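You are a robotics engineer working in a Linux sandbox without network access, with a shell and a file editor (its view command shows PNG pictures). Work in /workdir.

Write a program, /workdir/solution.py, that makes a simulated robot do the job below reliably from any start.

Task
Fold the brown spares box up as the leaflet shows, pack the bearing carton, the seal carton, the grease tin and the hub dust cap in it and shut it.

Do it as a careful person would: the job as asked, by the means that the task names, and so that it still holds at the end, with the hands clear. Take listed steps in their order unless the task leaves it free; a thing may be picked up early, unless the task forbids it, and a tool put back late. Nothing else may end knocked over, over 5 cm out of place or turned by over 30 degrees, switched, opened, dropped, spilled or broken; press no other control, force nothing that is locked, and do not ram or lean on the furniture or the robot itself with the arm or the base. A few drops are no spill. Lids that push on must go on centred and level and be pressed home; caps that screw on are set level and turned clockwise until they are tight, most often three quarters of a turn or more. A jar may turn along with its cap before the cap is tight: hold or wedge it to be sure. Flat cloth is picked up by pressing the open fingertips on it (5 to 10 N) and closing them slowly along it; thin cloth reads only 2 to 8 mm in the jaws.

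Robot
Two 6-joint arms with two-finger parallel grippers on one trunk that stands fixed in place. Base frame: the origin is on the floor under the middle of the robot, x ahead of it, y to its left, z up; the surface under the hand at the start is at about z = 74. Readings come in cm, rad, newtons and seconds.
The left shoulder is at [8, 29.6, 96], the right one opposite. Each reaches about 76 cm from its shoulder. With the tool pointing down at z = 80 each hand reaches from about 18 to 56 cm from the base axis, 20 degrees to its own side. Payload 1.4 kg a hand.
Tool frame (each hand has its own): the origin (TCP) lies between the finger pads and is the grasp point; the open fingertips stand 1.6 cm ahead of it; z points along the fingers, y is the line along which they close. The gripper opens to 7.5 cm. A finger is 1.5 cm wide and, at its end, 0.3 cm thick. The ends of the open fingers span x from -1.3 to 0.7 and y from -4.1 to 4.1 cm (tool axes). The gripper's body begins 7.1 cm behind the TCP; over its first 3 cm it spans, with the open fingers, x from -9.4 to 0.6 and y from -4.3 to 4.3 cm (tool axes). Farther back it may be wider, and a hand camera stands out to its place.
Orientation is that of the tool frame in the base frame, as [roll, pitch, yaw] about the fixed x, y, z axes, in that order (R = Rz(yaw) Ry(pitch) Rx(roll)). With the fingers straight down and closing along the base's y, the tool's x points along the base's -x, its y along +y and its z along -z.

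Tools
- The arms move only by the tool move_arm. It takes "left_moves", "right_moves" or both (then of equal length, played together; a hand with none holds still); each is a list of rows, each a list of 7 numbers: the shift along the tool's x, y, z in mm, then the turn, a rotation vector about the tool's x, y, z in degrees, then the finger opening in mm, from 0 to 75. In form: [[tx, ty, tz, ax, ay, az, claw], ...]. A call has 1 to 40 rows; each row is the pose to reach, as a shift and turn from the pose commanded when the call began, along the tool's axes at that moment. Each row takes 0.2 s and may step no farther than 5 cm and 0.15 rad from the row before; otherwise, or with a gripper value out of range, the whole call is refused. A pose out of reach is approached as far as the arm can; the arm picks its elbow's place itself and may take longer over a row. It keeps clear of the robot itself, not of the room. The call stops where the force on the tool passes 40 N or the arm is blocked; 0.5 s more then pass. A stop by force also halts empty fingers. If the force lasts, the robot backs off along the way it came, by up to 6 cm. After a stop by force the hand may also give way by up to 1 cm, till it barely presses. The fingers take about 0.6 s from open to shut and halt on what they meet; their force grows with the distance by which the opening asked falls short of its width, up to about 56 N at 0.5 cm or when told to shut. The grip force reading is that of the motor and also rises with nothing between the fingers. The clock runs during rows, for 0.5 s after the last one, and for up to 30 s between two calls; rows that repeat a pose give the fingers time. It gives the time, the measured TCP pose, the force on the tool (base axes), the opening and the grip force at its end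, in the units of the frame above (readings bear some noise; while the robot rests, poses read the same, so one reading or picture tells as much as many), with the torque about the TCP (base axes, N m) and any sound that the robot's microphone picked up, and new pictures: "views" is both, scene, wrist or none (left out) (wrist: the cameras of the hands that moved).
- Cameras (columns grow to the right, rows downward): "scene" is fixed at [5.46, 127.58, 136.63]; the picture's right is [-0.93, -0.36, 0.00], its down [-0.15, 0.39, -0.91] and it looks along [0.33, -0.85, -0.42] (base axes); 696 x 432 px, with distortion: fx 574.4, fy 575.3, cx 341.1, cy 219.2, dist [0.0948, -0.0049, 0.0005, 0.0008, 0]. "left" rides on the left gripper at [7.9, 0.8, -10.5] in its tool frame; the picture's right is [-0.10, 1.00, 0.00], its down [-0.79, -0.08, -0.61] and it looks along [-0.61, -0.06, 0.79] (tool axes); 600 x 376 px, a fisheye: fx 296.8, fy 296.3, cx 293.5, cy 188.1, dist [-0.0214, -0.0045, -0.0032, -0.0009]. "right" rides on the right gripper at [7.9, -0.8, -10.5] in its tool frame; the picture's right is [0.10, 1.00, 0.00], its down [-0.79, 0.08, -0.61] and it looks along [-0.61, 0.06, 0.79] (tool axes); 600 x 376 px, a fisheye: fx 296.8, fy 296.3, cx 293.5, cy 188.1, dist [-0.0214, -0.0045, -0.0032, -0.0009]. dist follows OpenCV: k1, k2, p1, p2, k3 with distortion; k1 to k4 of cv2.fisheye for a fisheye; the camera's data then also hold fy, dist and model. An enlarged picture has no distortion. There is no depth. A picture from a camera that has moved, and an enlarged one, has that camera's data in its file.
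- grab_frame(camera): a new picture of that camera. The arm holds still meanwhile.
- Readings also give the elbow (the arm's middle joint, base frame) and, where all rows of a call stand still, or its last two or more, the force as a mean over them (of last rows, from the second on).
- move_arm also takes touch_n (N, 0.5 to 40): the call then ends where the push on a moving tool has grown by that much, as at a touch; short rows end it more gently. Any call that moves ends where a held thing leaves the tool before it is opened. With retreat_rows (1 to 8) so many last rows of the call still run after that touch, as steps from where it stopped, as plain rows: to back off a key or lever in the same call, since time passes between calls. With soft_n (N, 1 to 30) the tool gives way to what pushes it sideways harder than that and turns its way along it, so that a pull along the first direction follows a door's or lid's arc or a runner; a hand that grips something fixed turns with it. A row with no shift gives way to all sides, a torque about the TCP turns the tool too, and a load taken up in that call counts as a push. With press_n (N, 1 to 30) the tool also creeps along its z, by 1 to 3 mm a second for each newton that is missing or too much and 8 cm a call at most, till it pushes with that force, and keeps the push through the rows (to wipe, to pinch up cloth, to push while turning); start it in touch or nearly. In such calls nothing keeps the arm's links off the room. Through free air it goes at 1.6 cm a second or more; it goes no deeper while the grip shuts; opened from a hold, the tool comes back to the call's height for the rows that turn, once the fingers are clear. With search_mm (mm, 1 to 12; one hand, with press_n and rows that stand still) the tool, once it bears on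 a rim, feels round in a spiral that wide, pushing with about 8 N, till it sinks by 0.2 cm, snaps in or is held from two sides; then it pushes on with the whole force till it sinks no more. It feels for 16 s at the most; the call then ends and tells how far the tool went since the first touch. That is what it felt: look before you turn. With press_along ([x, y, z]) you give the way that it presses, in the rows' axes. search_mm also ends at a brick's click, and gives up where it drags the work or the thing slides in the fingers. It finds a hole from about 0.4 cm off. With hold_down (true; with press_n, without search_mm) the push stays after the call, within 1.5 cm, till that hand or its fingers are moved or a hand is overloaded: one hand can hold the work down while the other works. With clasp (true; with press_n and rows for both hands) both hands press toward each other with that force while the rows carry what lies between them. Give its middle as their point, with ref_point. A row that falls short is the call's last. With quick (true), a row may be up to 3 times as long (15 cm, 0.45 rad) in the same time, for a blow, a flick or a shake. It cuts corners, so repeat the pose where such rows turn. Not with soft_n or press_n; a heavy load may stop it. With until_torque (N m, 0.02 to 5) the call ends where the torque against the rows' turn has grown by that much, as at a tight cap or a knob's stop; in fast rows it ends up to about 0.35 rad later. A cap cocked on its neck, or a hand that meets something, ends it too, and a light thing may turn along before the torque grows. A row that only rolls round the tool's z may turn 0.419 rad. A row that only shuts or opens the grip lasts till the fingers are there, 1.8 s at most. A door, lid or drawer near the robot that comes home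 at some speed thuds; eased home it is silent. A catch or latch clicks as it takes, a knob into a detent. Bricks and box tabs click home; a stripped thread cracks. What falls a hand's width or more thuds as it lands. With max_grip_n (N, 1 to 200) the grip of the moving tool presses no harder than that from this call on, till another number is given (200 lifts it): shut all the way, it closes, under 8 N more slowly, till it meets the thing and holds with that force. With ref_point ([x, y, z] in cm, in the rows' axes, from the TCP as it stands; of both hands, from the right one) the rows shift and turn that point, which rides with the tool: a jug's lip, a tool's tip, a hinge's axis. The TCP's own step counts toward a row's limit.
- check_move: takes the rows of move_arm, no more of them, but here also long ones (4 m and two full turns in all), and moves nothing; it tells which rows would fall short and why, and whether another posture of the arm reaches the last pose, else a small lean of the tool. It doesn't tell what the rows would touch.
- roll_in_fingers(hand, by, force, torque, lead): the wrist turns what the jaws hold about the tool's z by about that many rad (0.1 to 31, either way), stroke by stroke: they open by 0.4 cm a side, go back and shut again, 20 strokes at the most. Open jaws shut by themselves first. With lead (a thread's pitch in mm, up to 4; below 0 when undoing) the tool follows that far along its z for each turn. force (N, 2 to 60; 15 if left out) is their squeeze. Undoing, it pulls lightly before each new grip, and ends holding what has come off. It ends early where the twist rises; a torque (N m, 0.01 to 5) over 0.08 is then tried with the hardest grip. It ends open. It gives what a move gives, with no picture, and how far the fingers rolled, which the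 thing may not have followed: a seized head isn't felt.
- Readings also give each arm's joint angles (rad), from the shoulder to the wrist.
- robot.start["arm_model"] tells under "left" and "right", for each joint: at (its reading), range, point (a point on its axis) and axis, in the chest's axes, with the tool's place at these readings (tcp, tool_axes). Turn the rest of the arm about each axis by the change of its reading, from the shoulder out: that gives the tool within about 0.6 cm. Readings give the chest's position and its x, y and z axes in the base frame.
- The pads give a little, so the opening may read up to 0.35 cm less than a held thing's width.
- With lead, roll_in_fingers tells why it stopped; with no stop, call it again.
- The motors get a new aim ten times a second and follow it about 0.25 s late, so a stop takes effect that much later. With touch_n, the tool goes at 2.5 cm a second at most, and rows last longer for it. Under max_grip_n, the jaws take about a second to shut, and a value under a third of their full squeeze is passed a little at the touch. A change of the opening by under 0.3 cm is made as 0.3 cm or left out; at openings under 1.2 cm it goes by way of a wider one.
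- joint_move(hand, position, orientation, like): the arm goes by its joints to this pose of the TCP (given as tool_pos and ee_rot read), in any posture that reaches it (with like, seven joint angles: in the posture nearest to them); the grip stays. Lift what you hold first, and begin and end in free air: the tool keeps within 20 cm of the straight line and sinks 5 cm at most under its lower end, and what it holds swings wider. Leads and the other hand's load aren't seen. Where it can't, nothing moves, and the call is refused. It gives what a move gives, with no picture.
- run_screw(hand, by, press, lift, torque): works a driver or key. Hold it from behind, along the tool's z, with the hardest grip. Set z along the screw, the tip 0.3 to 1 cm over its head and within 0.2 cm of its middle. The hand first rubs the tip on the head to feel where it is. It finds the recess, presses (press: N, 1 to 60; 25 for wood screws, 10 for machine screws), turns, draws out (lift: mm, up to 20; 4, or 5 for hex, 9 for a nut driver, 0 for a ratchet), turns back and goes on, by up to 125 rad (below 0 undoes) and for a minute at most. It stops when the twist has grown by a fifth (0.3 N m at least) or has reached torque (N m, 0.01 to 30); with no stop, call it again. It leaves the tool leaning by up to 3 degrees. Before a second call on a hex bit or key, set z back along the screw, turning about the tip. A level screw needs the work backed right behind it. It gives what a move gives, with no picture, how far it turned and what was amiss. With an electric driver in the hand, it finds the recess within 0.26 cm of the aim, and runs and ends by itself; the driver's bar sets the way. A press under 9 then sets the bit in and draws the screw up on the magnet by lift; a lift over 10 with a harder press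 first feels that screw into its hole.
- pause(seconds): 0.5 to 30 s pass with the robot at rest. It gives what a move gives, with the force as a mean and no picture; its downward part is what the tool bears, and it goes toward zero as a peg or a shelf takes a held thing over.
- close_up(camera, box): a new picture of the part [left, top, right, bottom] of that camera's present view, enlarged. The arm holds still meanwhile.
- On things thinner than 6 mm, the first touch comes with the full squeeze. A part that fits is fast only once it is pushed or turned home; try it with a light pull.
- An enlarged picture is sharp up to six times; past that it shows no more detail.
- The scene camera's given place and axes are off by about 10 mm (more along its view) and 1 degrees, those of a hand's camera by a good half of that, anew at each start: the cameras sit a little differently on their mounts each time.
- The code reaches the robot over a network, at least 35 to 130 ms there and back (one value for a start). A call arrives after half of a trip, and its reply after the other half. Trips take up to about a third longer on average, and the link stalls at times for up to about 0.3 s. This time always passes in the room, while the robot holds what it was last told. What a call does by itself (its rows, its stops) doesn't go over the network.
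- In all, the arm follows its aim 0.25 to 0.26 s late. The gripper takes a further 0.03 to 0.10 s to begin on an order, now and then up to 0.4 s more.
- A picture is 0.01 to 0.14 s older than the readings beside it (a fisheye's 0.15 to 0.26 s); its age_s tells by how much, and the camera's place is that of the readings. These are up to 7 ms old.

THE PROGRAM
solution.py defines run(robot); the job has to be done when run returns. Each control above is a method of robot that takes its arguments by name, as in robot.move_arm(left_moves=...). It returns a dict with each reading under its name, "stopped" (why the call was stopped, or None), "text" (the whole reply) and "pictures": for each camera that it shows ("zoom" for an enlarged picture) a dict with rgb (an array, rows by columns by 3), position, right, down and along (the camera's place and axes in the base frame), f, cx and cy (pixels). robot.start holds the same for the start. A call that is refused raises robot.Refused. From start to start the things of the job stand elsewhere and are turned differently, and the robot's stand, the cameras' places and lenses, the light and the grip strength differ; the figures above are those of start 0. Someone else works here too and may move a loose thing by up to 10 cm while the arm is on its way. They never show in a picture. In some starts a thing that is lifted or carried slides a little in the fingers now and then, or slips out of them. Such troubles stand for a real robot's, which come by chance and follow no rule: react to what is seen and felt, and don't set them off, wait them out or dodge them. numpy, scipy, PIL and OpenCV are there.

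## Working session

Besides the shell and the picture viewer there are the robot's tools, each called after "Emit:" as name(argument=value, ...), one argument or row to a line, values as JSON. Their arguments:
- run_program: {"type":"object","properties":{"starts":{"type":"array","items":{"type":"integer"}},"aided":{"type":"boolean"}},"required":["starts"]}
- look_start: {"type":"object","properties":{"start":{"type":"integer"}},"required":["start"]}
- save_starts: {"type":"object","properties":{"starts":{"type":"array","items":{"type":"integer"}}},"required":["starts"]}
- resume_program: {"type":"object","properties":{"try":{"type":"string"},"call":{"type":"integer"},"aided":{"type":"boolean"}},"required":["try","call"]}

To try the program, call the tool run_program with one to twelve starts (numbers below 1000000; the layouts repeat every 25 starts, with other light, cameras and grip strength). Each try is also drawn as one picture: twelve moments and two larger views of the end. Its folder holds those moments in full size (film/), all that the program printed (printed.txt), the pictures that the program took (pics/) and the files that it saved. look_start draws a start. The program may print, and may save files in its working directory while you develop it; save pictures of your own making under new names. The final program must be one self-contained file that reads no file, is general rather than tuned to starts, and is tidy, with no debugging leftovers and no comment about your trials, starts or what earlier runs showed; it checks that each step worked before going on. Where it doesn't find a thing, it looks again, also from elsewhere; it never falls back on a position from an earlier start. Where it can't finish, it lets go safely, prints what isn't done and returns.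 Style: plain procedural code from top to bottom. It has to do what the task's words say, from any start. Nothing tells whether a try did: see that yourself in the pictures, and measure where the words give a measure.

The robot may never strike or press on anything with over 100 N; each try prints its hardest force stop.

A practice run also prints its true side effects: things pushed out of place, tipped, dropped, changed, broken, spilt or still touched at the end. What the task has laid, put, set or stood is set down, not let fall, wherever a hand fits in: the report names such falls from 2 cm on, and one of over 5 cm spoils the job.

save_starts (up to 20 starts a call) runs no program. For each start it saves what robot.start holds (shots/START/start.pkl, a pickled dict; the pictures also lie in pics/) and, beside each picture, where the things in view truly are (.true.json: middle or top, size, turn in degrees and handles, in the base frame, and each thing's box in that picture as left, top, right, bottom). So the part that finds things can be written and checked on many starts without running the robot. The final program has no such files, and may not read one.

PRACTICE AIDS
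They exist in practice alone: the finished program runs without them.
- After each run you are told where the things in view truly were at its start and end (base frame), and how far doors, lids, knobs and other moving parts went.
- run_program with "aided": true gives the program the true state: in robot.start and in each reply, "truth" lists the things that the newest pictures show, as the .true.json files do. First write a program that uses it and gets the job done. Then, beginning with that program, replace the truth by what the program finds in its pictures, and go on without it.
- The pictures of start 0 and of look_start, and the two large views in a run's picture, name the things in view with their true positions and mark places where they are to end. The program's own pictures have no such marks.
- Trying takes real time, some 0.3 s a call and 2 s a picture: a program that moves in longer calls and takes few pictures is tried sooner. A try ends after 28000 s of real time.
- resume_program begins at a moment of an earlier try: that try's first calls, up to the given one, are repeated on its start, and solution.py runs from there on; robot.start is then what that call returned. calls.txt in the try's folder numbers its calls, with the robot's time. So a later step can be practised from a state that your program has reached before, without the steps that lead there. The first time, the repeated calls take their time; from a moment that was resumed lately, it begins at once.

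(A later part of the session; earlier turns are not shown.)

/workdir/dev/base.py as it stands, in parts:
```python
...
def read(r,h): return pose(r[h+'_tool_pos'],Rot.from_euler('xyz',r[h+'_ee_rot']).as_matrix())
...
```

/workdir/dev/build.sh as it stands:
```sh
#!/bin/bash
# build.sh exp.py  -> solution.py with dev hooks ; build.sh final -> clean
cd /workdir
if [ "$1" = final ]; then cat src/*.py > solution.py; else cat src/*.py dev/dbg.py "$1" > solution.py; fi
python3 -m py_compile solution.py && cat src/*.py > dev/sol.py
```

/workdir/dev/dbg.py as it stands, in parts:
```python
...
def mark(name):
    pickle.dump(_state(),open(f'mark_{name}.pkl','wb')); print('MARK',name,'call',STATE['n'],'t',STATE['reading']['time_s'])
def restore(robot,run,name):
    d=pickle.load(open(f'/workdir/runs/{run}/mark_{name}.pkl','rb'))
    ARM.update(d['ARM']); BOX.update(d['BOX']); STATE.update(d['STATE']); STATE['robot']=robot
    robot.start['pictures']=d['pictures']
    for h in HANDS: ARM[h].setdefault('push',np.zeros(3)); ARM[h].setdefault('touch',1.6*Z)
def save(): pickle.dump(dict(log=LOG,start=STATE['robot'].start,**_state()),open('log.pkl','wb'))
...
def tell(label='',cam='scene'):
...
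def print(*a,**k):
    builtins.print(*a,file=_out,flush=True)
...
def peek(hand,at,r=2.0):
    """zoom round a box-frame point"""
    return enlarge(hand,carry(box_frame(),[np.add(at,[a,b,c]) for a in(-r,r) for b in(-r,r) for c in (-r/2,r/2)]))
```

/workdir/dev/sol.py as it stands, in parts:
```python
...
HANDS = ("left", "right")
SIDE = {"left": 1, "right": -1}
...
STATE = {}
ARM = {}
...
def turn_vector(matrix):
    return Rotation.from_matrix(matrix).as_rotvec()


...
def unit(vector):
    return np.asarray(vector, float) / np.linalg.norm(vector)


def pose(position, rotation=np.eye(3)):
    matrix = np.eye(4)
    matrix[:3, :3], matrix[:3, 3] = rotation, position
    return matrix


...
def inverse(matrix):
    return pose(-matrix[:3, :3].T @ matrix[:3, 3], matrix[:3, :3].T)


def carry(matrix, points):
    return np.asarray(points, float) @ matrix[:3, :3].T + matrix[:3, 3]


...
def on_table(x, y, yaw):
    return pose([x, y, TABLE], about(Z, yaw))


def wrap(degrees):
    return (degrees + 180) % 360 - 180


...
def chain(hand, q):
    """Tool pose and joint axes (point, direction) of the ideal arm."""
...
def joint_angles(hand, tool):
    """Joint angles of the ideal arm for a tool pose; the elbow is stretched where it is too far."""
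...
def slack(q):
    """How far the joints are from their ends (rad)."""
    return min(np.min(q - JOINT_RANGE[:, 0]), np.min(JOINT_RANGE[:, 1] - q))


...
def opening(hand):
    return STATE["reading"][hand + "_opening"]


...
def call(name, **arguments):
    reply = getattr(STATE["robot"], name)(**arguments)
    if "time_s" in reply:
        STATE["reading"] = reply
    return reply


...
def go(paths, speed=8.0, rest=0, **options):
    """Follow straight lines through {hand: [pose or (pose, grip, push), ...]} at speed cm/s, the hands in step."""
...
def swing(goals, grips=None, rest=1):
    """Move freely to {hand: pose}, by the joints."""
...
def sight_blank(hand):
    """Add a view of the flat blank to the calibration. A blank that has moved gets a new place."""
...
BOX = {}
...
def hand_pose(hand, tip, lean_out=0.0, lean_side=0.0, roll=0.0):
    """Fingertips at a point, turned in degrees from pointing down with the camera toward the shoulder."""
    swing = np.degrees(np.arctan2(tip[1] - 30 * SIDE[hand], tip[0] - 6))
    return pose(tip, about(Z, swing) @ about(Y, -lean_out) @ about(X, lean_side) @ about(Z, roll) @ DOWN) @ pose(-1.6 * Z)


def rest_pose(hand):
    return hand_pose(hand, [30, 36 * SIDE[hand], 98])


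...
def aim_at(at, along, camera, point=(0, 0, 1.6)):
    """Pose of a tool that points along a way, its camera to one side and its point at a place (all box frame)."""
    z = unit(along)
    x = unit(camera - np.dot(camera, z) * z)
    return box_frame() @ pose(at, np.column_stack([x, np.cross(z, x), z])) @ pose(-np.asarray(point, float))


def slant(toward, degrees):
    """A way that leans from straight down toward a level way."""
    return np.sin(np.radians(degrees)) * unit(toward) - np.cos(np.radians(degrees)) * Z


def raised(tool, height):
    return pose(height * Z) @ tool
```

```bash
cd /workdir; dev/o
```

```text
/workdir/runs/019_start8
[48] down: box [44.7, 5.0, 74.1] yaw 176.0 tilt 0 | l tip [2.22, -7.97, 0.27] rot [-0.2, -0.1, -0.3] push [-0.6, -0.6, -9.8] Fz 11.7 o 0.0 g 36.1 r tip [2.86, 26.21, -0.23] rot [0.4, -1.5, 0.2] push [0.3, -0.2, -29.1] Fz 30.1 o 0.0 g 38.5
[50] -9: box [44.7, 5.0, 74.1] yaw 176.0 tilt 0 | l tip [2.17, -8.05, 0.3] rot [1.0, -0.1, -0.2] push [-1.4, -2.0, -10.8] Fz 6.8 o 0.0 g 36.2 r tip [2.87, 26.19, -0.23] rot [0.5, -1.5, 0.4] push [0.4, -0.2, -29.3] Fz 29.5 o 0.0 g 39.0
[52] -10: box [44.7, 5.0, 74.1] yaw 176.0 tilt 0 | l tip [2.14, -8.12, 0.32] rot [2.7, 0.1, -0.6] push [-1.6, -3.2, -10.9] Fz 6.8 o 0.0 g 37.0 r tip [2.87, 26.19, -0.23] rot [0.5, -1.4, 0.4] push [0.4, -0.2, -29.1] Fz 30.3 o 0.0 g 38.3
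[54] -12: box [44.7, 5.0, 74.1] yaw 176.0 tilt 0 | l tip [1.4, -8.25, 0.34] rot [6.1, 1.7, -1.7] push [-1.5, -5.5, -10.8] Fz 7.1 o 0.0 g 36.8 r tip [2.85, 26.22, -0.22] rot [0.5, -1.4, 0.2] push [0.4, -0.2, -29.1] Fz 29.9 o 0.0 g 38.9
[56] -14: box [44.7, 5.0, 74.2] yaw 176.0 tilt 0 | l tip [1.08, -9.99, 0.38] rot [7.8, 2.1, -1.7] push [-1.1, -6.3, -8.7] Fz 8.7 o 0.0 g 36.7 r tip [2.85, 26.22, -0.22] rot [0.5, -1.4, 0.2] push [0.4, -0.2, -29.1] Fz 30.5 o 0.0 g 38.8
a move was cut short: ['left hand out of reach, approached as far as the arm can: row 7 (row 7: the arm would meet the other arm; short by 0.3 cm and 0.0 rad)']
```

```bash
cd /workdir
cat > dev/e2.py <<'E'
def run(robot):
    restore(robot,'012_start8','cal')
    try:
        def L(z): return aim_at([0,0,z],-Z,-Y)
        swing({'left':L(5)},{'left':75})
        go({'left':[L(0.3),(L(0.3),75,-6*Z)]},speed=4,rest=1); tell('down')
        p0=BOX['place'].copy()
        for s in (0.1,0.2,0.4,0.7,1):
            BOX['place']=p0+s*(np.array([38,2,220])-[p0[0],p0[1],p0[2]%360])
            go({'left':[L(0.3)]},speed=5); tell(f'{s}')
        go({'left':[(L(0.3),75,0*Z),L(12)]},speed=6,rest=2); tell('up')
        STATE['blank moved']=True
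        go({'left':[aim_at([0,-8,12],slant(Y,-10),-Y)]},rest=2)
        print(sight_blank('left'),BOX)
        mark('a')
    finally: save()
E
dev/build.sh dev/e2.py
```

```text
(no output)
```

Emit:
resume_program(
  try="012_start8",
  call=45,
  aided=true,
)

```text
start 8: the program ran to its end; ended at 121 s after 17 calls; force stops 0; side effects: none; picture: runs/020_start8/film.png
truly, at the start (base frame, cm): brown spares box middle [44.7, 5.0, 74.1], turned 176.0 degrees; bearing carton middle [57.9, 33.8, 75.0], turned -130.0 degrees; brown spares box inside top [44.7, 4.8, 74.3], turned 176.0 degrees; seal carton middle [35.3, 32.0, 74.9], turned -110.0 degrees; grease tin middle [41.4, -41.4, 75.1], turned 3.0 degrees; hub dust cap middle [50.4, -45.9, 75.1], turned -155.0 degrees; brown spares box right back ear middle [32.5, -5.9, 74.1], turned to 0.0 degrees (shut 90.0, open 0.0); brown spares box right lid wing middle [32.7, -17.7, 74.1], turned to 0.0 degrees (shut 90.0, open 0.0); brown spares box back wall middle [43.8, -6.8, 74.1], turned to -0.0 degrees (shut 90.0, open 0.0); brown spares box lid middle [43.0, -18.1, 74.1], turned to 0.0 degrees (shut 90.0, open 0.0); brown spares box right side middle [33.4, 5.8, 74.1], turned to 0.0 degrees (shut 90.0, open 0.0); brown spares box lid flap middle [42.2, -28.9, 74.1], turned to 0.0 degrees (shut 90.0, open 0.0); brown spares box left lid wing middle [53.2, -19.2, 74.1], turned to 0.0 degrees (shut 90.0, open 0.0); brown spares box left back ear middle [55.1, -7.6, 74.1], turned to 0.0 degrees (shut 90.0, open 0.0); brown spares box right front ear middle [34.3, 17.5, 74.1], turned to -0.0 degrees (shut 90.0, open 0.0); brown spares box left side middle [56.0, 4.1, 74.1], turned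 to 0.0 degrees (shut 90.0, open 0.0)
truly, at the end (base frame, cm): brown spares box middle [41.0, 2.0, 74.1], turned 179.0 degrees; bearing carton middle [57.9, 33.8, 75.0], turned -130.0 degrees; brown spares box inside top [41.0, 1.8, 74.3], turned 179.0 degrees; seal carton middle [35.3, 32.0, 74.9], turned -110.0 degrees; grease tin middle [41.4, -41.4, 75.1], turned 3.0 degrees; hub dust cap middle [50.4, -45.9, 75.1], turned -155.0 degrees; brown spares box right side middle [29.7, 2.1, 74.2], turned to 0.1 degrees (shut 90.0, open 0.0); brown spares box right front ear middle [29.9, 13.9, 74.2], turned to -0.0 degrees (shut 90.0, open 0.0); brown spares box front wall middle [41.2, 13.8, 74.2], turned to 0.0 degrees (shut 90.0, open 0.0); brown spares box wall top middle [41.3, 16.8, 74.2], turned to 0.0 degrees (shut 90.0, open 0.0); brown spares box inner wall middle [41.3, 19.7, 74.2], turned to 0.0 degrees (shut 90.0, open 0.0); brown spares box right back ear middle [29.5, -9.6, 74.2], turned to 0.1 degrees (shut 90.0, open 0.0); brown spares box back wall middle [40.8, -9.9, 74.2], turned to 0.0 degrees (shut 90.0, open 0.0); brown spares box left side middle [52.3, 1.8, 74.2], turned to 0.1 degrees (shut 90.0, open 0.0); brown spares box left front ear middle [52.5, 13.5, 74.2], turned to 0.0 degrees (shut 90.0, open 0.0); brown spares box lid flap middle [40.4, -32.0, 74.1], turned to 0.0 degrees (shut 90.0, open 0.0)
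truly, parts that move: brown spares box right back ear turns from 90 (shut) to 0 (open) degrees: 0 at the start, 0 to 0.1 on the way, 0.1 at the end; brown spares box right lid wing turns from 90 (shut) to 0 (open) degrees: 0 at the start, 0 to 0 on the way, 0 at the end; brown spares box back wall turns from 90 (shut) to 0 (open) degrees: -0 at the start, -0 to -0 on the way, 0 at the end; brown spares box lid turns from 90 (shut) to 0 (open) degrees: 0 at the start, 0 to 0 on the way, 0 at the end; brown spares box right side turns from 90 (shut) to 0 (open) degrees: 0 at the start, 0 to 0.1 on the way, 0.1 at the end; brown spares box lid flap turns from 90 (shut) to 0 (open) degrees: 0 at the start, 0 to 0 on the way, 0 at the end; brown spares box left lid wing turns from 90 (shut) to 0 (open) degrees: 0 at the start, 0 to 0 on the way, 0 at the end; brown spares box left back ear turns from 90 (shut) to 0 (open) degrees: 0 at the start, 0 to 0.1 on the way, 0.1 at the end
```

```bash
cd /workdir; dev/o
```

```text
/workdir/runs/020_start8
[48] down: box [44.7, 5.0, 74.1] yaw 176.0 tilt 0 | l tip [0.16, 0.14, 0.33] rot [-0.0, -0.1, -0.3] push [-0.4, -0.2, -8.5] Fz 9.9 o 7.5 g 0.1
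[50] 0.1: box [44.7, 4.9, 74.1] yaw 176.0 tilt 0 | l tip [-0.57, -0.41, 0.46] rot [-0.5, 0.9, -1.1] push [1.0, 1.4, -4.7] Fz 5.2 o 7.48 g 0.0
[52] 0.2: box [44.5, 4.8, 74.1] yaw 176.0 tilt 0 | l tip [-1.08, -0.7, 0.48] rot [-0.8, 1.6, -0.6] push [1.7, 2.0, -4.5] Fz 6.1 o 7.46 g 0.1
[54] 0.4: box [43.7, 4.2, 74.1] yaw 177.0 tilt 0 | l tip [-1.35, -0.62, 0.52] rot [-0.4, 1.5, -0.8] push [2.1, 1.9, -4.5] Fz 7.5 o 7.46 g 0.0
[56] 0.7: box [42.4, 3.1, 74.1] yaw 178.0 tilt 0 | l tip [-1.5, -0.27, 0.49] rot [-0.2, 1.6, -0.6] push [2.3, 1.4, -5.8] Fz 4.6 o 7.46 g 0.1
[58] 1: box [41.1, 2.1, 74.1] yaw 179.0 tilt 0 | l tip [-1.41, 0.16, 0.5] rot [0.4, 1.6, -1.0] push [2.5, 0.6, -6.2] Fz 6.8 o 7.46 g 0.0
[60] up: box [41.0, 2.0, 74.1] yaw 179.0 tilt 0 | l tip [0.12, -0.26, 11.54] rot [-0.9, -0.3, 0.1] push [0.2, 0.7, 5.0] Fz -2.4 o 7.5 g 0.0
True {'place': array([ 41.73813399,   1.89077679, 178.98685031])}
MARK a call 62 t 120.6
```

```bash
cd /workdir; cat > dev/e2.py <<'E'
def reach_pose(hand, tip):
    return hand_pose(hand, tip, np.clip(2.5 * (np.linalg.norm(tip[:2] - [6, 30 * SIDE[hand]]) - 42), 0, 60))
def drag(goal, spots):
    begin = BOX['place'].copy(); way = np.array(goal) - begin; way[2] = wrap(way[2])
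    at = lambda hand, s: carry(on_table(*(begin + s * way)), [*spots[hand], 0.3])
    for hand in HANDS: ARM[hand]['touch'] = 1.6 * Z
    swing({hand: reach_pose(hand, at(hand, 0) + 5 * Z) for hand in HANDS}, dict(left=0, right=0))
    paths = {}
    for hand in HANDS:
        paths[hand] = [reach_pose(hand, at(hand, 0)), (reach_pose(hand, at(hand, 0)), 0, -6 * Z)]
        for s in np.linspace(0, 1, 9)[1:]:
            paths[hand].append((reach_pose(hand, at(hand, s)), 0, -6 * Z + 2.8 * unit(at(hand, s + 0.01) - at(hand, s))))
        paths[hand] += [(reach_pose(hand, at(hand, 1)), 0, -6 * Z), (reach_pose(hand, at(hand, 1)), 0, 0 * Z), reach_pose(hand, at(hand, 1) + 8 * Z)]
    go(paths, speed=7)
    BOX['place'] = begin + way
    STATE['blank moved'] = True
def run(robot):
    restore(robot,'020_start8','a')
    try:
        drag([36,6,215],dict(left=(0,-13),right=(0,26))); tell('dragged')
        swing({'left':hand_pose('left',[30,12,92],10),'right':rest_pose('right')},dict(left=75),rest=2)
        print(sight_blank('left'),BOX)
        def P(z,t,o=7.5,x=6.8):
            return aim_at([x,0,z],slant(X,t),-Y,[0,o/2+0.1,1.6])
        def touch(o): ARM['left']['touch']=np.array([0,o/2+0.1,1.6])
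        def see(l): tell(l); peek('left',[13.5,0,0.5],1.5)
        swing({'left':P(5,-5)},{'left':75}); go({'left':[P(1.5,-5)]}); mark('a')
        touch(5)
        go({'left':[P(0.6,-4.5),(P(0.5,-4),75,-22*Z)]},speed=3,rest=1); see('down')
        touch(7)
        go({'left':[(P(0.3+max(0,-t-2.5)*.12,t,o,14.1-o if o<7.3 else 6.8),10*o-3) for t,o in ((-4,7.2),(-3,7.0),(-2,6.8),(-1,6.7))]},speed=4,rest=2,max_grip_n=16); see('squeeze')
        for t in (4,12,20,30,40):
            o=opening('left'); touch(o)
            go({'left':[(P(0.3,t,o,13.95-o-t*.008),0)]},speed=4,rest=0); see(f'{t}')
        mark('b')
    finally: save()
E
dev/build.sh dev/e2.py
```

```text
(no output)
```

Emit:
resume_program(
  try="020_start8",
  call=62,
  aided=true,
)

```text
start 8: the program ran to its end; ended at 152 s after 28 calls; force stops 0; side effects: kit box is still touched; kit box right side is still touched; picture: runs/021_start8/film.png
truly, at the start (base frame, cm): brown spares box middle [44.7, 5.0, 74.1], turned 176.0 degrees; bearing carton middle [57.9, 33.8, 75.0], turned -130.0 degrees; brown spares box inside top [44.7, 4.8, 74.3], turned 176.0 degrees; seal carton middle [35.3, 32.0, 74.9], turned -110.0 degrees; grease tin middle [41.4, -41.4, 75.1], turned 3.0 degrees; hub dust cap middle [50.4, -45.9, 75.1], turned -155.0 degrees; brown spares box right back ear middle [32.5, -5.9, 74.1], turned to 0.0 degrees (shut 90.0, open 0.0); brown spares box right lid wing middle [32.7, -17.7, 74.1], turned to 0.0 degrees (shut 90.0, open 0.0); brown spares box back wall middle [43.8, -6.8, 74.1], turned to -0.0 degrees (shut 90.0, open 0.0); brown spares box lid middle [43.0, -18.1, 74.1], turned to 0.0 degrees (shut 90.0, open 0.0); brown spares box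 right side middle [33.4, 5.8, 74.1], turned to 0.0 degrees (shut 90.0, open 0.0); brown spares box lid flap middle [42.2, -28.9, 74.1], turned to 0.0 degrees (shut 90.0, open 0.0); brown spares box left lid wing middle [53.2, -19.2, 74.1], turned to 0.0 degrees (shut 90.0, open 0.0); brown spares box left back ear middle [55.1, -7.6, 74.1], turned to 0.0 degrees (shut 90.0, open 0.0); brown spares box right front ear middle [34.3, 17.5, 74.1], turned to -0.0 degrees (shut 90.0, open 0.0); brown spares box left side middle [56.0, 4.1, 74.1], turned to 0.0 degrees (shut 90.0, open 0.0)
truly, at the end (base frame, cm): brown spares box middle [37.0, 5.9, 74.1], turned -157.0 degrees; bearing carton middle [57.9, 33.8, 75.0], turned -130.0 degrees; brown spares box inside top [37.1, 5.7, 74.3], turned -157.0 degrees; seal carton middle [35.3, 32.0, 74.9], turned -110.0 degrees; grease tin middle [41.4, -41.4, 75.1], turned 3.0 degrees; hub dust cap middle [50.4, -45.9, 75.1], turned -155.0 degrees; brown spares box right side middle [27.2, 1.7, 75.9], turned to 42.4 degrees (shut 90.0, open 0.0); brown spares box right front ear middle [22.7, 12.6, 75.9], turned to 0.0 degrees (shut 90.0, open 0.0); brown spares box right back ear middle [31.8, -9.1, 75.9], turned to 0.1 degrees (shut 90.0, open 0.0); brown spares box front wall middle [32.4, 16.8, 74.2], turned to 0.1 degrees (shut 90.0, open 0.0); brown spares box back wall middle [41.6, -5.0, 74.2], turned to 0.1 degrees (shut 90.0, open 0.0); brown spares box wall top middle [31.2, 19.5, 74.2], turned to 0.5 degrees (shut 90.0, open 0.0); brown spares box inner wall middle [30.1, 22.2, 74.2], turned to 0.0 degrees (shut 90.0, open 0.0); brown spares box left side middle [47.4, 10.3, 74.2], turned to 0.1 degrees (shut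 90.0, open 0.0); brown spares box right lid wing middle [36.7, -19.7, 74.2], turned to 0.3 degrees (shut 90.0, open 0.0); brown spares box left front ear middle [42.8, 21.1, 74.2], turned to 0.0 degrees (shut 90.0, open 0.0)
truly, parts that move: brown spares box right back ear turns from 90 (shut) to 0 (open) degrees: 0 at the start, 0 to 0.1 on the way, 0.1 at the end; brown spares box right lid wing turns from 90 (shut) to 0 (open) degrees: 0 at the start, 0 to 0.3 on the way, 0.3 at the end; brown spares box back wall turns from 90 (shut) to 0 (open) degrees: -0 at the start, -0 to 0.1 on the way, 0.1 at the end; brown spares box lid turns from 90 (shut) to 0 (open) degrees: 0 at the start, -0.1 to 0 on the way, -0.1 at the end; brown spares box right side turns from 90 (shut) to 0 (open) degrees: 0 at the start, 0 to 42.4 on the way, 42.4 at the end; brown spares box lid flap turns from 90 (shut) to 0 (open) degrees: 0 at the start, 0 to 0.3 on the way, 0.3 at the end; brown spares box left lid wing turns from 90 (shut) to 0 (open) degrees: 0 at the start, 0 to 0.3 on the way, 0.3 at the end; brown spares box left back ear turns from 90 (shut) to 0 (open) degrees: 0 at the start, 0 to 0.2 on the way, 0.2 at the end
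```

```bash
cd /workdir; dev/o; dev/z 7 250
```

```text
/workdir/runs/021_start8
[65] dragged: box [37.2, 6.0, 74.2] yaw -157.0 tilt 0 top=1 | l tip [0.11, -13.04, 8.18] rot [0.0, -0.4, 0.5] push [-0.1, 0.6, 6.0] Fz -3.5 o 0.0 g 35.9 r tip [0.17, 25.9, 7.9] rot [-0.2, -0.1, 0.2] push [0.9, -0.4, 6.6] Fz -3.9 o 0.0 g 38.1
True {'place': array([  38.03083234,    5.89098116, -157.17221215])}
MARK a call 69 t 138.0
[71] down: box [37.2, 6.0, 74.1] yaw -157.0 tilt 0 top=1 | l tip [8.48, -0.09, 0.1] rot [0.1, -2.2, -0.1] push [-0.7, -0.2, -22.8] Fz 24.0 o 7.46 g 0.1
[74] squeeze: box [37.0, 5.9, 74.1] yaw -157.0 tilt 0 R=1 top=0 | l tip [7.38, -0.1, 0.13] rot [-0.5, 0.2, -0.0] push [0.0, -0.7, -24.1] Fz 22.6 o 6.73 g 14.7
[77] 4: box [37.0, 5.9, 74.1] yaw -157.0 tilt 0 R=8 top=0 | l tip [7.44, -0.1, 0.15] rot [-0.4, 0.2, -0.1] push [0.2, -0.7, -23.6] Fz 22.5 o 6.7 g 13.6
[80] 12: box [37.0, 5.9, 74.1] yaw -157.0 tilt 0 R=18 top=0 | l tip [7.39, -0.07, 0.16] rot [-0.8, 0.4, -0.2] push [0.5, -0.4, -23.4] Fz 22.8 o 6.63 g 13.3
[83] 20: box [37.0, 5.9, 74.1] yaw -157.0 tilt 0 R=28 top=0 | l tip [7.58, -0.04, 0.07] rot [-0.5, -0.7, -0.2] push [0.1, -0.1, -21.1] Fz 22.9 o 6.05 g 6.9
[86] 30: box [37.0, 5.9, 74.1] yaw -157.0 tilt 0 R=34 top=0 | l tip [8.37, -0.05, -0.11] rot [-0.6, -0.7, 0.2] push [-1.2, 0.4, -17.8] Fz 21.6 o 4.9 g 14.3
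[89] 40: box [37.0, 5.9, 74.1] yaw -157.0 tilt 0 R=42 top=0 | l tip [8.79, -0.02, 0.13] rot [-0.5, 0.5, -0.1] push [-0.7, 0.8, -19.1] Fz 22.6 o 4.9 g 14.3
MARK b call 90 t 151.8
7 (188, 1316, 3)
```

```bash
cd /workdir
cp dev/e2.py dev/e3.py
cat > dev/e2.py <<'E'
def run(robot):
    restore(robot,'021_start8','b')
    try:
        def P(z,t,o=7.5,x=6.8):
            return aim_at([x,0,z],slant(X,t),-Y,[0,o/2+0.1,1.6])
        def touch(o): ARM['left']['touch']=np.array([0,o/2+0.1,1.6])
        touch(7)
        go({'left':[(P(0.3,40,5.2,8.5),52,-6*Z),(P(0.3,40,7.5,8.3),75,-6*Z)]},speed=5,rest=2); tell('open')
        call('pause',seconds=10); tell('later')
        go({'left':[(P(0.3,-2,7.5,8.1),75,-6*Z)]},speed=8,rest=1); tell('back')
        touch(5)
        go({'left':[(P(0.3,-2,5.5,8.1),55,-20*Z)]},speed=4,rest=1,max_grip_n=20); tell('5.5')
        for o,t in ((4.5,0),(3.5,5),(2,5),(0,0),(0,12),(0,24),(0,40)):
            touch(o)
            go({'left':[(P(0.3,t,o,8.3),10*o,-15*Z)]},speed=3,rest=1); tell(f'{o} {t}')
        go({'left':[(P(0.5,40,2,8.0),20,0*Z)]},speed=4,rest=1); tell('open')
        go({'left':[(P(0.5,15,5,6.5),50)]},speed=4,rest=1); tell('open')
        go({'left':[(P(8,0,7.5,5),75)]},speed=8,rest=1); tell('up')
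        call('pause',seconds=30); tell('later')
        mark('a')
    finally: save()
E
dev/build.sh dev/e2.py
```

```text
(no output)
```

Emit:
resume_program(
  try="021_start8",
  call=90,
  aided=true,
)

```text
start 8: the program ran to its end; ended at 219 s after 30 calls; force stops 0; side effects: none; picture: runs/022_start8/film.png
truly, at the start (base frame, cm): brown spares box middle [44.7, 5.0, 74.1], turned 176.0 degrees; bearing carton middle [57.9, 33.8, 75.0], turned -130.0 degrees; brown spares box inside top [44.7, 4.8, 74.3], turned 176.0 degrees; seal carton middle [35.3, 32.0, 74.9], turned -110.0 degrees; grease tin middle [41.4, -41.4, 75.1], turned 3.0 degrees; hub dust cap middle [50.4, -45.9, 75.1], turned -155.0 degrees; brown spares box right back ear middle [32.5, -5.9, 74.1], turned to 0.0 degrees (shut 90.0, open 0.0); brown spares box right lid wing middle [32.7, -17.7, 74.1], turned to 0.0 degrees (shut 90.0, open 0.0); brown spares box back wall middle [43.8, -6.8, 74.1], turned to -0.0 degrees (shut 90.0, open 0.0); brown spares box lid middle [43.0, -18.1, 74.1], turned to 0.0 degrees (shut 90.0, open 0.0); brown spares box right side middle [33.4, 5.8, 74.1], turned to 0.0 degrees (shut 90.0, open 0.0); brown spares box lid flap middle [42.2, -28.9, 74.1], turned to 0.0 degrees (shut 90.0, open 0.0); brown spares box left lid wing middle [53.2, -19.2, 74.1], turned to 0.0 degrees (shut 90.0, open 0.0); brown spares box left back ear middle [55.1, -7.6, 74.1], turned to 0.0 degrees (shut 90.0, open 0.0); brown spares box right front ear middle [34.3, 17.5, 74.1], turned to -0.0 degrees (shut 90.0, open 0.0); brown spares box left side middle [56.0, 4.1, 74.1], turned to 0.0 degrees (shut 90.0, open 0.0)
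truly, at the end (base frame, cm): brown spares box middle [37.6, 6.2, 74.1], turned -156.0 degrees; bearing carton middle [57.9, 33.8, 75.0], turned -130.0 degrees; brown spares box inside top [37.7, 6.0, 74.3], turned -156.0 degrees; seal carton middle [35.3, 32.0, 74.9], turned -110.0 degrees; grease tin middle [41.4, -41.4, 75.1], turned 3.0 degrees; hub dust cap middle [50.4, -45.9, 75.1], turned -155.0 degrees; brown spares box right side middle [27.5, 1.8, 75.3], turned to 25.5 degrees (shut 90.0, open 0.0); brown spares box right front ear middle [22.8, 12.6, 75.3], turned to 0.0 degrees (shut 90.0, open 0.0); brown spares box right back ear middle [32.2, -9.0, 75.3], turned to 0.1 degrees (shut 90.0, open 0.0); brown spares box front wall middle [32.9, 17.0, 74.2], turned to 0.0 degrees (shut 90.0, open 0.0); brown spares box back wall middle [42.3, -4.6, 74.2], turned to 0.0 degrees (shut 90.0, open 0.0); brown spares box wall top middle [31.7, 19.8, 74.2], turned to 0.5 degrees (shut 90.0, open 0.0); brown spares box inner wall middle [30.5, 22.5, 74.2], turned to -0.0 degrees (shut 90.0, open 0.0); brown spares box left side middle [48.0, 10.7, 74.2], turned to 0.2 degrees (shut 90.0, open 0.0); brown spares box left front ear middle [43.3, 21.5, 74.2], turned to 0.0 degrees (shut 90.0, open 0.0); brown spares box right lid wing middle [37.6, -19.4, 74.2], turned to 0.4 degrees (shut 90.0, open 0.0)
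truly, parts that move: brown spares box right back ear turns from 90 (shut) to 0 (open) degrees: 0 at the start, 0 to 0.1 on the way, 0.1 at the end; brown spares box right lid wing turns from 90 (shut) to 0 (open) degrees: 0 at the start, 0 to 0.4 on the way, 0.4 at the end; brown spares box back wall turns from 90 (shut) to 0 (open) degrees: -0 at the start, -0 to 0.1 on the way, 0 at the end; brown spares box lid turns from 90 (shut) to 0 (open) degrees: 0 at the start, 0 to 0 on the way, 0 at the end; brown spares box right side turns from 90 (shut) to 0 (open) degrees: 0 at the start, 0 to 67 on the way, 25.5 at the end; brown spares box lid flap turns from 90 (shut) to 0 (open) degrees: 0 at the start, 0 to 0.3 on the way, 0.3 at the end; brown spares box left lid wing turns from 90 (shut) to 0 (open) degrees: 0 at the start, 0 to 0.3 on the way, 0.3 at the end; brown spares box left back ear turns from 90 (shut) to 0 (open) degrees: 0 at the start, 0 to 0.1 on the way, 0.1 at the end
```

```bash
cd /workdir; dev/o
```

```text
/workdir/runs/022_start8
[92] open: box [37.0, 5.9, 74.1] yaw -157.0 tilt 0 R=16 top=0 | l tip [9.08, 0.01, 0.5] rot [-0.1, -1.6, 0.9] push [0.0, -0.0, -7.0] Fz 3.8 o 7.46 g 0.1
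[94] later: box [37.0, 5.9, 74.1] yaw -157.0 tilt 0 R=16 top=0 | l tip [9.1, 0.02, 0.51] rot [-0.1, -1.3, 0.7] push [-0.2, 0.2, -6.3] Fz 4.3 o 7.46 g 0.1
[96] back: box [37.0, 5.9, 74.1] yaw -157.0 tilt 0 R=16 top=0 | l tip [9.36, -0.03, 0.36] rot [-0.5, -1.0, -0.7] push [-1.7, 0.4, -7.0] Fz 4.3 o 7.48 g 0.0
[98] 5.5: box [36.8, 5.8, 74.1] yaw -157.0 tilt 0 R=16 top=0 | l tip [9.44, -0.09, 0.14] rot [-0.4, -1.6, -0.1] push [-2.2, -1.0, -21.5] Fz 20.8 o 5.47 g 0.0
[100] 4.5 0: box [36.7, 5.8, 74.1] yaw -157.0 tilt 0 R=20 top=0 | l tip [9.53, -0.07, 0.27] rot [-0.5, -2.2, -0.2] push [-1.4, -0.8, -17.6] Fz 15.2 o 4.78 g 15.1
[102] 3.5 5: box [36.8, 5.8, 74.1] yaw -157.0 tilt 0 R=26 top=0 | l tip [10.01, -0.09, 0.43] rot [-0.5, -3.2, 0.0] push [-1.7, -0.6, -16.6] Fz 17.4 o 4.52 g 16.9
[104] 2 5: box [36.8, 5.8, 74.1] yaw -157.0 tilt 0 R=28 top=0 | l tip [10.67, -0.08, 0.56] rot [-0.7, -4.5, -0.0] push [-2.7, -0.7, -16.7] Fz 16.6 o 4.52 g 16.8
[106] 0 0: box [36.8, 5.8, 74.1] yaw -157.0 tilt 0 R=25 top=0 | l tip [11.67, -0.03, 0.63] rot [-0.3, -6.2, 0.2] push [-4.6, -0.3, -17.1] Fz 15.7 o 4.52 g 16.9
[108] 0 12: box [36.8, 5.8, 74.1] yaw -157.0 tilt 0 R=36 top=0 | l tip [11.36, -0.04, 1.04] rot [-0.8, -5.3, 0.0] push [-3.9, -0.1, -13.1] Fz 19.6 o 4.52 g 16.9
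[110] 0 24: box [36.8, 5.8, 74.1] yaw -157.0 tilt 0 R=48 top=0 | l tip [11.01, -0.04, 1.48] rot [-0.8, -4.8, -0.0] push [-4.6, 0.3, -12.2] Fz 18.9 o 4.52 g 16.1
[112] 0 40: box [36.8, 5.8, 74.1] yaw -156.0 tilt 0 R=64 top=0 | l tip [10.46, -0.07, 2.02] rot [-1.7, -4.5, 0.5] push [-4.5, 0.7, -14.3] Fz 20.1 o 4.35 g 16.4
[114] open: box [37.1, 6.0, 74.1] yaw -156.0 tilt 0 R=67 top=0 | l tip [10.47, -0.07, 3.45] rot [-2.1, -3.6, 1.1] push [-0.3, 0.1, -4.2] Fz 2.7 o 2.62 g 4.6
[116] open: box [37.7, 6.2, 74.2] yaw -157.0 tilt 0 R=21 top=0 | l tip [9.46, -0.32, 1.15] rot [-0.9, -1.1, -0.0] push [-0.9, 0.3, -1.7] Fz -0.9 o 5.0 g 0.7
[118] up: box [37.6, 6.2, 74.1] yaw -156.0 tilt 0 R=26 top=0 | l tip [8.99, -0.17, 7.91] rot [-0.6, -0.2, -0.2] push [-0.3, -0.0, 1.8] Fz -1.1 o 7.46 g 0.0
[120] later: box [37.6, 6.2, 74.1] yaw -156.0 tilt 0 R=26 top=0 | l tip [9.13, -0.24, 8.01] rot [-0.7, -0.1, -0.2] push [-0.3, 0.0, 1.5] Fz -1.8 o 7.46 g 0.0
MARK a call 120 t 218.7
```

```bash
cd /workdir; cat > dev/e2.py <<'E'
def run(robot):
    restore(robot,'022_start8','a')
    BOX['place']+=[0.5,0.25,1]
    try:
        def H(z): return aim_at([-5,-12,z],slant(Y,15),X)
        def R(a,r=4.2):
            a=np.radians(a)
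            return aim_at([8.65+r*np.cos(a)+.45*np.sin(a),6,max(0.5,.15+r*np.sin(a)-.45*np.cos(a))],slant(-X,38),-Y)
        ARM['left']['touch']=1.6*Z
        swing({'left':H(6),'right':raised(R(10,8),6)},dict(left=0,right=0))
        go({'left':[H(0.3),(H(0.3),0,-22*Z)],'right':[R(3,8)]},speed=5)
        go({'right':[R(10)]},speed=4); tell('under')
        for a in (50,70,90,115,140,165):
            go({'right':[R(b) for b in np.arange(10,a+1,5)]},speed=6); tell(f'at {a}')
            go({'right':[R(b) for b in np.arange(a,9,-5)]},speed=8); tell(f'   after')
        mark('a')
    finally: save()
E
dev/build.sh dev/e2.py
```

```text
(no output)
```

Emit:
resume_program(
  try="022_start8",
  call=120,
  aided=true,
)

```text
start 8: the program crashed; ended at 225 s after 2 calls; force stops 0; side effects: none; picture: runs/023_start8/film.png
truly, at the start (base frame, cm): brown spares box middle [44.7, 5.0, 74.1], turned 176.0 degrees; bearing carton middle [57.9, 33.8, 75.0], turned -130.0 degrees; brown spares box inside top [44.7, 4.8, 74.3], turned 176.0 degrees; seal carton middle [35.3, 32.0, 74.9], turned -110.0 degrees; grease tin middle [41.4, -41.4, 75.1], turned 3.0 degrees; hub dust cap middle [50.4, -45.9, 75.1], turned -155.0 degrees; brown spares box right back ear middle [32.5, -5.9, 74.1], turned to 0.0 degrees (shut 90.0, open 0.0); brown spares box right lid wing middle [32.7, -17.7, 74.1], turned to 0.0 degrees (shut 90.0, open 0.0); brown spares box back wall middle [43.8, -6.8, 74.1], turned to -0.0 degrees (shut 90.0, open 0.0); brown spares box lid middle [43.0, -18.1, 74.1], turned to 0.0 degrees (shut 90.0, open 0.0); brown spares box right side middle [33.4, 5.8, 74.1], turned to 0.0 degrees (shut 90.0, open 0.0); brown spares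 box lid flap middle [42.2, -28.9, 74.1], turned to 0.0 degrees (shut 90.0, open 0.0); brown spares box left lid wing middle [53.2, -19.2, 74.1], turned to 0.0 degrees (shut 90.0, open 0.0); brown spares box left back ear middle [55.1, -7.6, 74.1], turned to 0.0 degrees (shut 90.0, open 0.0); brown spares box right front ear middle [34.3, 17.5, 74.1], turned to -0.0 degrees (shut 90.0, open 0.0); brown spares box left side middle [56.0, 4.1, 74.1], turned to 0.0 degrees (shut 90.0, open 0.0)
truly, at the end (base frame, cm): brown spares box middle [37.6, 6.2, 74.1], turned -156.0 degrees; bearing carton middle [57.9, 33.8, 75.0], turned -130.0 degrees; brown spares box inside top [37.7, 6.0, 74.3], turned -156.0 degrees; seal carton middle [35.3, 32.0, 74.9], turned -110.0 degrees; grease tin middle [41.4, -41.4, 75.1], turned 3.0 degrees; brown spares box front wall middle [32.9, 17.0, 74.2], turned to 0.0 degrees (shut 90.0, open 0.0); brown spares box wall top middle [31.7, 19.8, 74.2], turned to 0.5 degrees (shut 90.0, open 0.0); brown spares box left front ear middle [43.3, 21.5, 74.2], turned to 0.0 degrees (shut 90.0, open 0.0); brown spares box inner wall middle [30.5, 22.5, 74.2], turned to -0.0 degrees (shut 90.0, open 0.0); brown spares box right back ear middle [32.2, -9.0, 75.3], turned to 0.1 degrees (shut 90.0, open 0.0); brown spares box right side middle [27.5, 1.8, 75.3], turned to 25.5 degrees (shut 90.0, open 0.0); brown spares box left side middle [48.0, 10.7, 74.2], turned to 0.2 degrees (shut 90.0, open 0.0); brown spares box right front ear middle [22.8, 12.6, 75.3], turned to 0.0 degrees (shut 90.0, open 0.0); brown spares box back wall middle [42.3, -4.6, 74.2], turned to 0.0 degrees (shut 90.0, open 0.0); brown spares box right lid wing middle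 [37.6, -19.4, 74.2], turned to 0.4 degrees (shut 90.0, open 0.0); brown spares box lid middle [46.9, -15.0, 74.2], turned to -0.0 degrees (shut 90.0, open 0.0)
truly, parts that move: brown spares box right back ear turns from 90 (shut) to 0 (open) degrees: 0 at the start, 0 to 0.1 on the way, 0.1 at the end; brown spares box right lid wing turns from 90 (shut) to 0 (open) degrees: 0 at the start, 0 to 0.4 on the way, 0.4 at the end; brown spares box back wall turns from 90 (shut) to 0 (open) degrees: -0 at the start, -0 to 0.1 on the way, 0 at the end; brown spares box lid turns from 90 (shut) to 0 (open) degrees: 0 at the start, 0 to 0 on the way, -0 at the end; brown spares box right side turns from 90 (shut) to 0 (open) degrees: 0 at the start, 0 to 67 on the way, 25.5 at the end; brown spares box lid flap turns from 90 (shut) to 0 (open) degrees: 0 at the start, 0 to 0 on the way, 0 at the end; brown spares box left lid wing turns from 90 (shut) to 0 (open) degrees: 0 at the start, 0 to 0 on the way, 0 at the end; brown spares box left back ear turns from 90 (shut) to 0 (open) degrees: 0 at the start, 0 to 0 on the way, 0 at the end
Traceback (most recent call last):
  File "solution.py", line 634, in run
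    go({'left':[H(0.3),(H(0.3),0,-22*Z)],'right':[R(3,8)]},speed=5)
    ~~^^^^^^^^^^^^^^^^^^^^^^^^^^^^^^^^^^^^^^^^^^^^^^^^^^^^^^^^^^^^^
  File "solution.py", line 255, in go
    return play({hand: track + track[-1:] * rest for hand, track in tracks.items()}, **options)
  File "solution.py", line 619, in play
    if not ok and STATE.get('strict',True): raise Failed('cut short')
                                            ^^^^^^^^^^^^^^^^^^^^^^^^^
<run_path>.Failed: cut short
```

```bash
cd /workdir; dev/o | sed 's/l tip.*r tip/r tip/'
```

```text
/workdir/runs/023_start8
a move was cut short: ["right hand out of reach, approached as far as the arm can: row 4 (row 4: the arm would meet the robot's body; short by 0.8 cm and 0.0 rad)"]
```

```bash
cd /workdir; python3 - <<'E'
s=open('dev/e2.py').read()
s=s.replace("        swing({'left':H(6),","""        C=lambda z,d: pose(d*X)@aim_at([0,8,z],slant(-X,10),-Y)
        swing({'left':C(5,0)},dict(left=0)); go({'left':[C(.3,0),(C(.3,0),0,-6*Z),(C(.3,0),0,-6*Z+3*X),C(.3,8),(C(.3,8),0,0*Z),C(8,8)]},speed=6)
        t=[x for x in tell('moved')['truth'] if x['name']=='brown spares box'][0]; BOX['place']=np.array([t['centre'][0]+.8,t['centre'][1]-.1,t['yaw']])
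        swing({'left':H(6),""")
open('dev/e2.py','w').write(s)
E
dev/build.sh dev/e2.py
```

```text
(no output)
```

Emit:
resume_program(
  try="022_start8",
  call=120,
  aided=true,
)

```text
start 8: the program crashed; ended at 233 s after 5 calls; force stops 0; side effects: none; picture: runs/024_start8/film.png
truly, at the start (base frame, cm): brown spares box middle [44.7, 5.0, 74.1], turned 176.0 degrees; bearing carton middle [57.9, 33.8, 75.0], turned -130.0 degrees; brown spares box inside top [44.7, 4.8, 74.3], turned 176.0 degrees; seal carton middle [35.3, 32.0, 74.9], turned -110.0 degrees; grease tin middle [41.4, -41.4, 75.1], turned 3.0 degrees; hub dust cap middle [50.4, -45.9, 75.1], turned -155.0 degrees; brown spares box right back ear middle [32.5, -5.9, 74.1], turned to 0.0 degrees (shut 90.0, open 0.0); brown spares box right lid wing middle [32.7, -17.7, 74.1], turned to 0.0 degrees (shut 90.0, open 0.0); brown spares box back wall middle [43.8, -6.8, 74.1], turned to -0.0 degrees (shut 90.0, open 0.0); brown spares box lid middle [43.0, -18.1, 74.1], turned to 0.0 degrees (shut 90.0, open 0.0); brown spares box right side middle [33.4, 5.8, 74.1], turned to 0.0 degrees (shut 90.0, open 0.0); brown spares box lid flap middle [42.2, -28.9, 74.1], turned to 0.0 degrees (shut 90.0, open 0.0); brown spares box left lid wing middle [53.2, -19.2, 74.1], turned to 0.0 degrees (shut 90.0, open 0.0); brown spares box left back ear middle [55.1, -7.6, 74.1], turned to 0.0 degrees (shut 90.0, open 0.0); brown spares box right front ear middle [34.3, 17.5, 74.1], turned to -0.0 degrees (shut 90.0, open 0.0); brown spares box left side middle [56.0, 4.1, 74.1], turned to 0.0 degrees (shut 90.0, open 0.0)
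truly, at the end (base frame, cm): brown spares box middle [39.9, 8.2, 74.1], turned -155.0 degrees; bearing carton middle [57.9, 33.8, 75.0], turned -130.0 degrees; brown spares box inside top [40.0, 8.0, 74.3], turned -155.0 degrees; seal carton middle [34.9, 32.9, 74.9], turned -111.0 degrees; grease tin middle [41.4, -41.4, 75.1], turned 3.0 degrees; hub dust cap middle [50.4, -45.9, 75.1], turned -155.0 degrees; brown spares box front wall middle [34.9, 18.9, 74.2], turned to 0.0 degrees (shut 90.0, open 0.0); brown spares box wall top middle [33.6, 21.6, 74.2], turned to 0.4 degrees (shut 90.0, open 0.0); brown spares box left front ear middle [45.2, 23.6, 74.2], turned to 0.0 degrees (shut 90.0, open 0.0); brown spares box inner wall middle [32.4, 24.3, 74.2], turned to -0.0 degrees (shut 90.0, open 0.0); brown spares box right back ear middle [35.0, -7.2, 75.3], turned to 0.1 degrees (shut 90.0, open 0.0); brown spares box right side middle [29.9, 3.5, 75.3], turned to 26.2 degrees (shut 90.0, open 0.0); brown spares box left side middle [50.2, 13.0, 74.2], turned to 0.2 degrees (shut 90.0, open 0.0); brown spares box right front ear middle [25.0, 14.1, 75.3], turned to 0.0 degrees (shut 90.0, open 0.0); brown spares box back wall middle [45.0, -2.5, 74.2], turned to 0.0 degrees (shut 90.0, open 0.0); brown spares box right lid wing middle [40.6, -17.4, 74.2], turned to 0.4 degrees (shut 90.0, open 0.0)
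truly, parts that move: brown spares box right back ear turns from 90 (shut) to 0 (open) degrees: 0 at the start, 0 to 0.1 on the way, 0.1 at the end; brown spares box right lid wing turns from 90 (shut) to 0 (open) degrees: 0 at the start, 0 to 0.4 on the way, 0.4 at the end; brown spares box back wall turns from 90 (shut) to 0 (open) degrees: -0 at the start, -0 to -0 on the way, 0 at the end; brown spares box lid turns from 90 (shut) to 0 (open) degrees: 0 at the start, 0 to 0 on the way, -0 at the end; brown spares box right side turns from 90 (shut) to 0 (open) degrees: 0 at the start, 0 to 26.2 on the way, 26.2 at the end; brown spares box lid flap turns from 90 (shut) to 0 (open) degrees: 0 at the start, 0 to 0 on the way, 0 at the end; brown spares box left lid wing turns from 90 (shut) to 0 (open) degrees: 0 at the start, 0 to 0.2 on the way, 0.2 at the end; brown spares box left back ear turns from 90 (shut) to 0 (open) degrees: 0 at the start, 0 to 0.2 on the way, 0.2 at the end
Traceback (most recent call last):
  File "solution.py", line 637, in run
    go({'left':[H(0.3),(H(0.3),0,-22*Z)],'right':[R(3,8)]},speed=5)
    ~~^^^^^^^^^^^^^^^^^^^^^^^^^^^^^^^^^^^^^^^^^^^^^^^^^^^^^^^^^^^^^
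  File "solution.py", line 255, in go
    return play({hand: track + track[-1:] * rest for hand, track in tracks.items()}, **options)
  File "solution.py", line 619, in play
    if not ok and STATE.get('strict',True): raise Failed('cut short')
                                            ^^^^^^^^^^^^^^^^^^^^^^^^^
<run_path>.Failed: cut short
```

```bash
cd /workdir; dev/o | sed 's/l tip.*r tip/r tip/'
```

```text
/workdir/runs/024_start8
the left hand is at the end of its reach [ 0.74  1.5   0.24  1.36  1.73 -0.46]
the left hand is at the end of its reach [ 0.73  1.5   0.24  1.36  1.73 -0.47]
the left hand is at the end of its reach [ 0.72  1.5   0.24  1.35  1.73 -0.49]
the left hand is at the end of its reach [ 0.72  1.5   0.24  1.35  1.73 -0.49]
the left hand is at the end of its reach [ 0.72  1.48  0.24  1.37  1.73 -0.49]
the left hand is at the end of its reach [ 0.72  1.46  0.24  1.39  1.73 -0.49]
the left hand is at the end of its reach [ 0.72  1.44  0.24  1.41  1.73 -0.49]
the left hand is at the end of its reach [ 0.72  1.42  0.24  1.43  1.73 -0.49]
the left hand is at the end of its reach [ 0.72  1.4   0.24  1.45  1.73 -0.49]
the left hand is at the end of its reach [ 0.71  1.38  0.24  1.47  1.73 -0.49]
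the left hand is at the end of its reach [ 0.71  1.36  0.24  1.49  1.73 -0.49]
[123] moved: box [39.9, 8.2, 74.1] yaw -155.0 tilt 0 R=26 | l tip [-3.82, 4.22, 2.51] rot [-10.7, -6.3, 0.2] push [-0.0, -0.0, 1.6] Fz -2.1 o 0.0 g 16.4
a move was cut short: ["right hand out of reach, approached as far as the arm can: row 4 (row 4: the arm would meet the robot's body; short by 1.0 cm and 0.0 rad)"]
```

```bash
cd /workdir; cat > dev/coll.py <<'E'
"""capsule model of the arms (dev only)"""
import numpy as np
def capsules(S,hand,q,o):
    T,ax=S['chain'](hand,q); carry=S['carry']; h=o/2
    c=lambda p:carry(T,p)
    W=c([-4.4,0,-16.63]); out=ax[4][1]*S['SIDE'][hand]
    caps=[]
    for s in(-1,1):
        caps+=[(c([0,s*(h+.3),1.0]),c([-0.6,s*(h+1),-6]),0.7,0),(c([-4.4,s*(h+.4),-2.6]),c([-8.4,s*(h+1),-5.2]),1.0,1)]
    for x in(-0.8,-8): caps.append((c([x,-4,-7.8]),c([x,4,-7.8]),1.3,2))
    caps+=[(c([-4.4,0,-9]),W,3.0,3),(c([0,0,-11]),c([8.3,0,-11.5]),1.8,4),(W,W+5.5*out,3.0,5),(W,ax[3][0],3.2,6),(ax[3][0],ax[2][0],3.8,7),(ax[2][0],ax[1][0],4.8,8)]
    return np.array([k[0] for k in caps]),np.array([k[1] for k in caps]),np.array([k[2] for k in caps]),np.array([k[3] for k in caps])
NAMES='tip plate rail motor camera housing link fore upper'.split()
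def pts(c,n=7):
    s=np.linspace(0,1,n)[None,:,None]
    return c[0][:,None]*(1-s)+c[1][:,None]*s
def arm_arm(a,b):
    A,B=pts(a),pts(b)
    return np.linalg.norm(A[:,None,:,None]-B[None,:,None,:],axis=-1).min((2,3))-a[2][:,None]-b[2][None]
def platform(a,front=14,top=89,low=83):
    A=pts(a)[:-1]
    d=np.stack([np.maximum(A[...,0]-front,0),np.maximum(np.abs(A[...,1])-48,0),np.maximum(np.maximum(A[...,2]-top,low-A[...,2]),0)],-1)
    return np.linalg.norm(d,axis=-1).min(1)-a[2][:-1]
E
cat > dev/e4.py <<'E'
import sys; sys.path.insert(0,'/workdir/dev')
import coll
def run(robot):
    restore(robot,'012_start8','cal')
    S=globals(); rng=np.random.default_rng(1); data=[]
    def rnd(h,near):
        while True:
            tip=[rng.uniform(14,32),rng.uniform(-15,40)*SIDE[h],rng.uniform(74,86)] if near else [rng.uniform(25,55),rng.uniform(-8,16)*SIDE[h],rng.uniform(74,88)]
            T=hand_pose(h,tip,rng.uniform(-15,55),rng.uniform(-45,45),rng.uniform(-110,110))
            if slack(joint_angles(h,T))>0.1 and np.linalg.norm(T[:2,3]-[6,30*SIDE[h]])>14: return T
    for k in range(420):
        near=k%3==0
        while True:
            goal={h:rnd(h,near) for h in HANDS}
            if near: goal[HANDS[k%2]]=ARM[HANDS[k%2]]['command']
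            q0={h:joint_angles(h,ARM[h]['command']) for h in HANDS}; q1={h:joint_angles(h,goal[h]) for h in HANDS}
            c={h:coll.capsules(S,h,q1[h],7.5) for h in HANDS}
            d=min(coll.platform(c[h]).min() for h in HANDS) if near else coll.arm_arm(c['left'],c['right']).min()
            if d<-1: break
        shares=np.r_[np.linspace(0.1,0.5,5),np.linspace(0.5,1,36)[1:]]
        qs={h:[q0[h]+s*(q1[h]-q0[h]) for s in shares] for h in HANDS}
        moves={}
        for h in HANDS:
            sh=[inverse(ARM[h]['command'])@chain(h,q)[0] for q in qs[h]]
            moves[h+'_moves']=[[*map(float,10*s[:3,3]),*map(float,np.degrees(turn_vector(s[:3,:3]))),75.] for s in sh]
        try: r=robot.check_move(**moves)
        except robot.Refused as e: print('refused',e); continue
        data.append((qs,r['text']))
        if k<4: print(r['text'][:1500])
    pickle.dump(data,open('data.pkl','wb'))
E
dev/build.sh dev/e4.py
```

```text
(no output)
```

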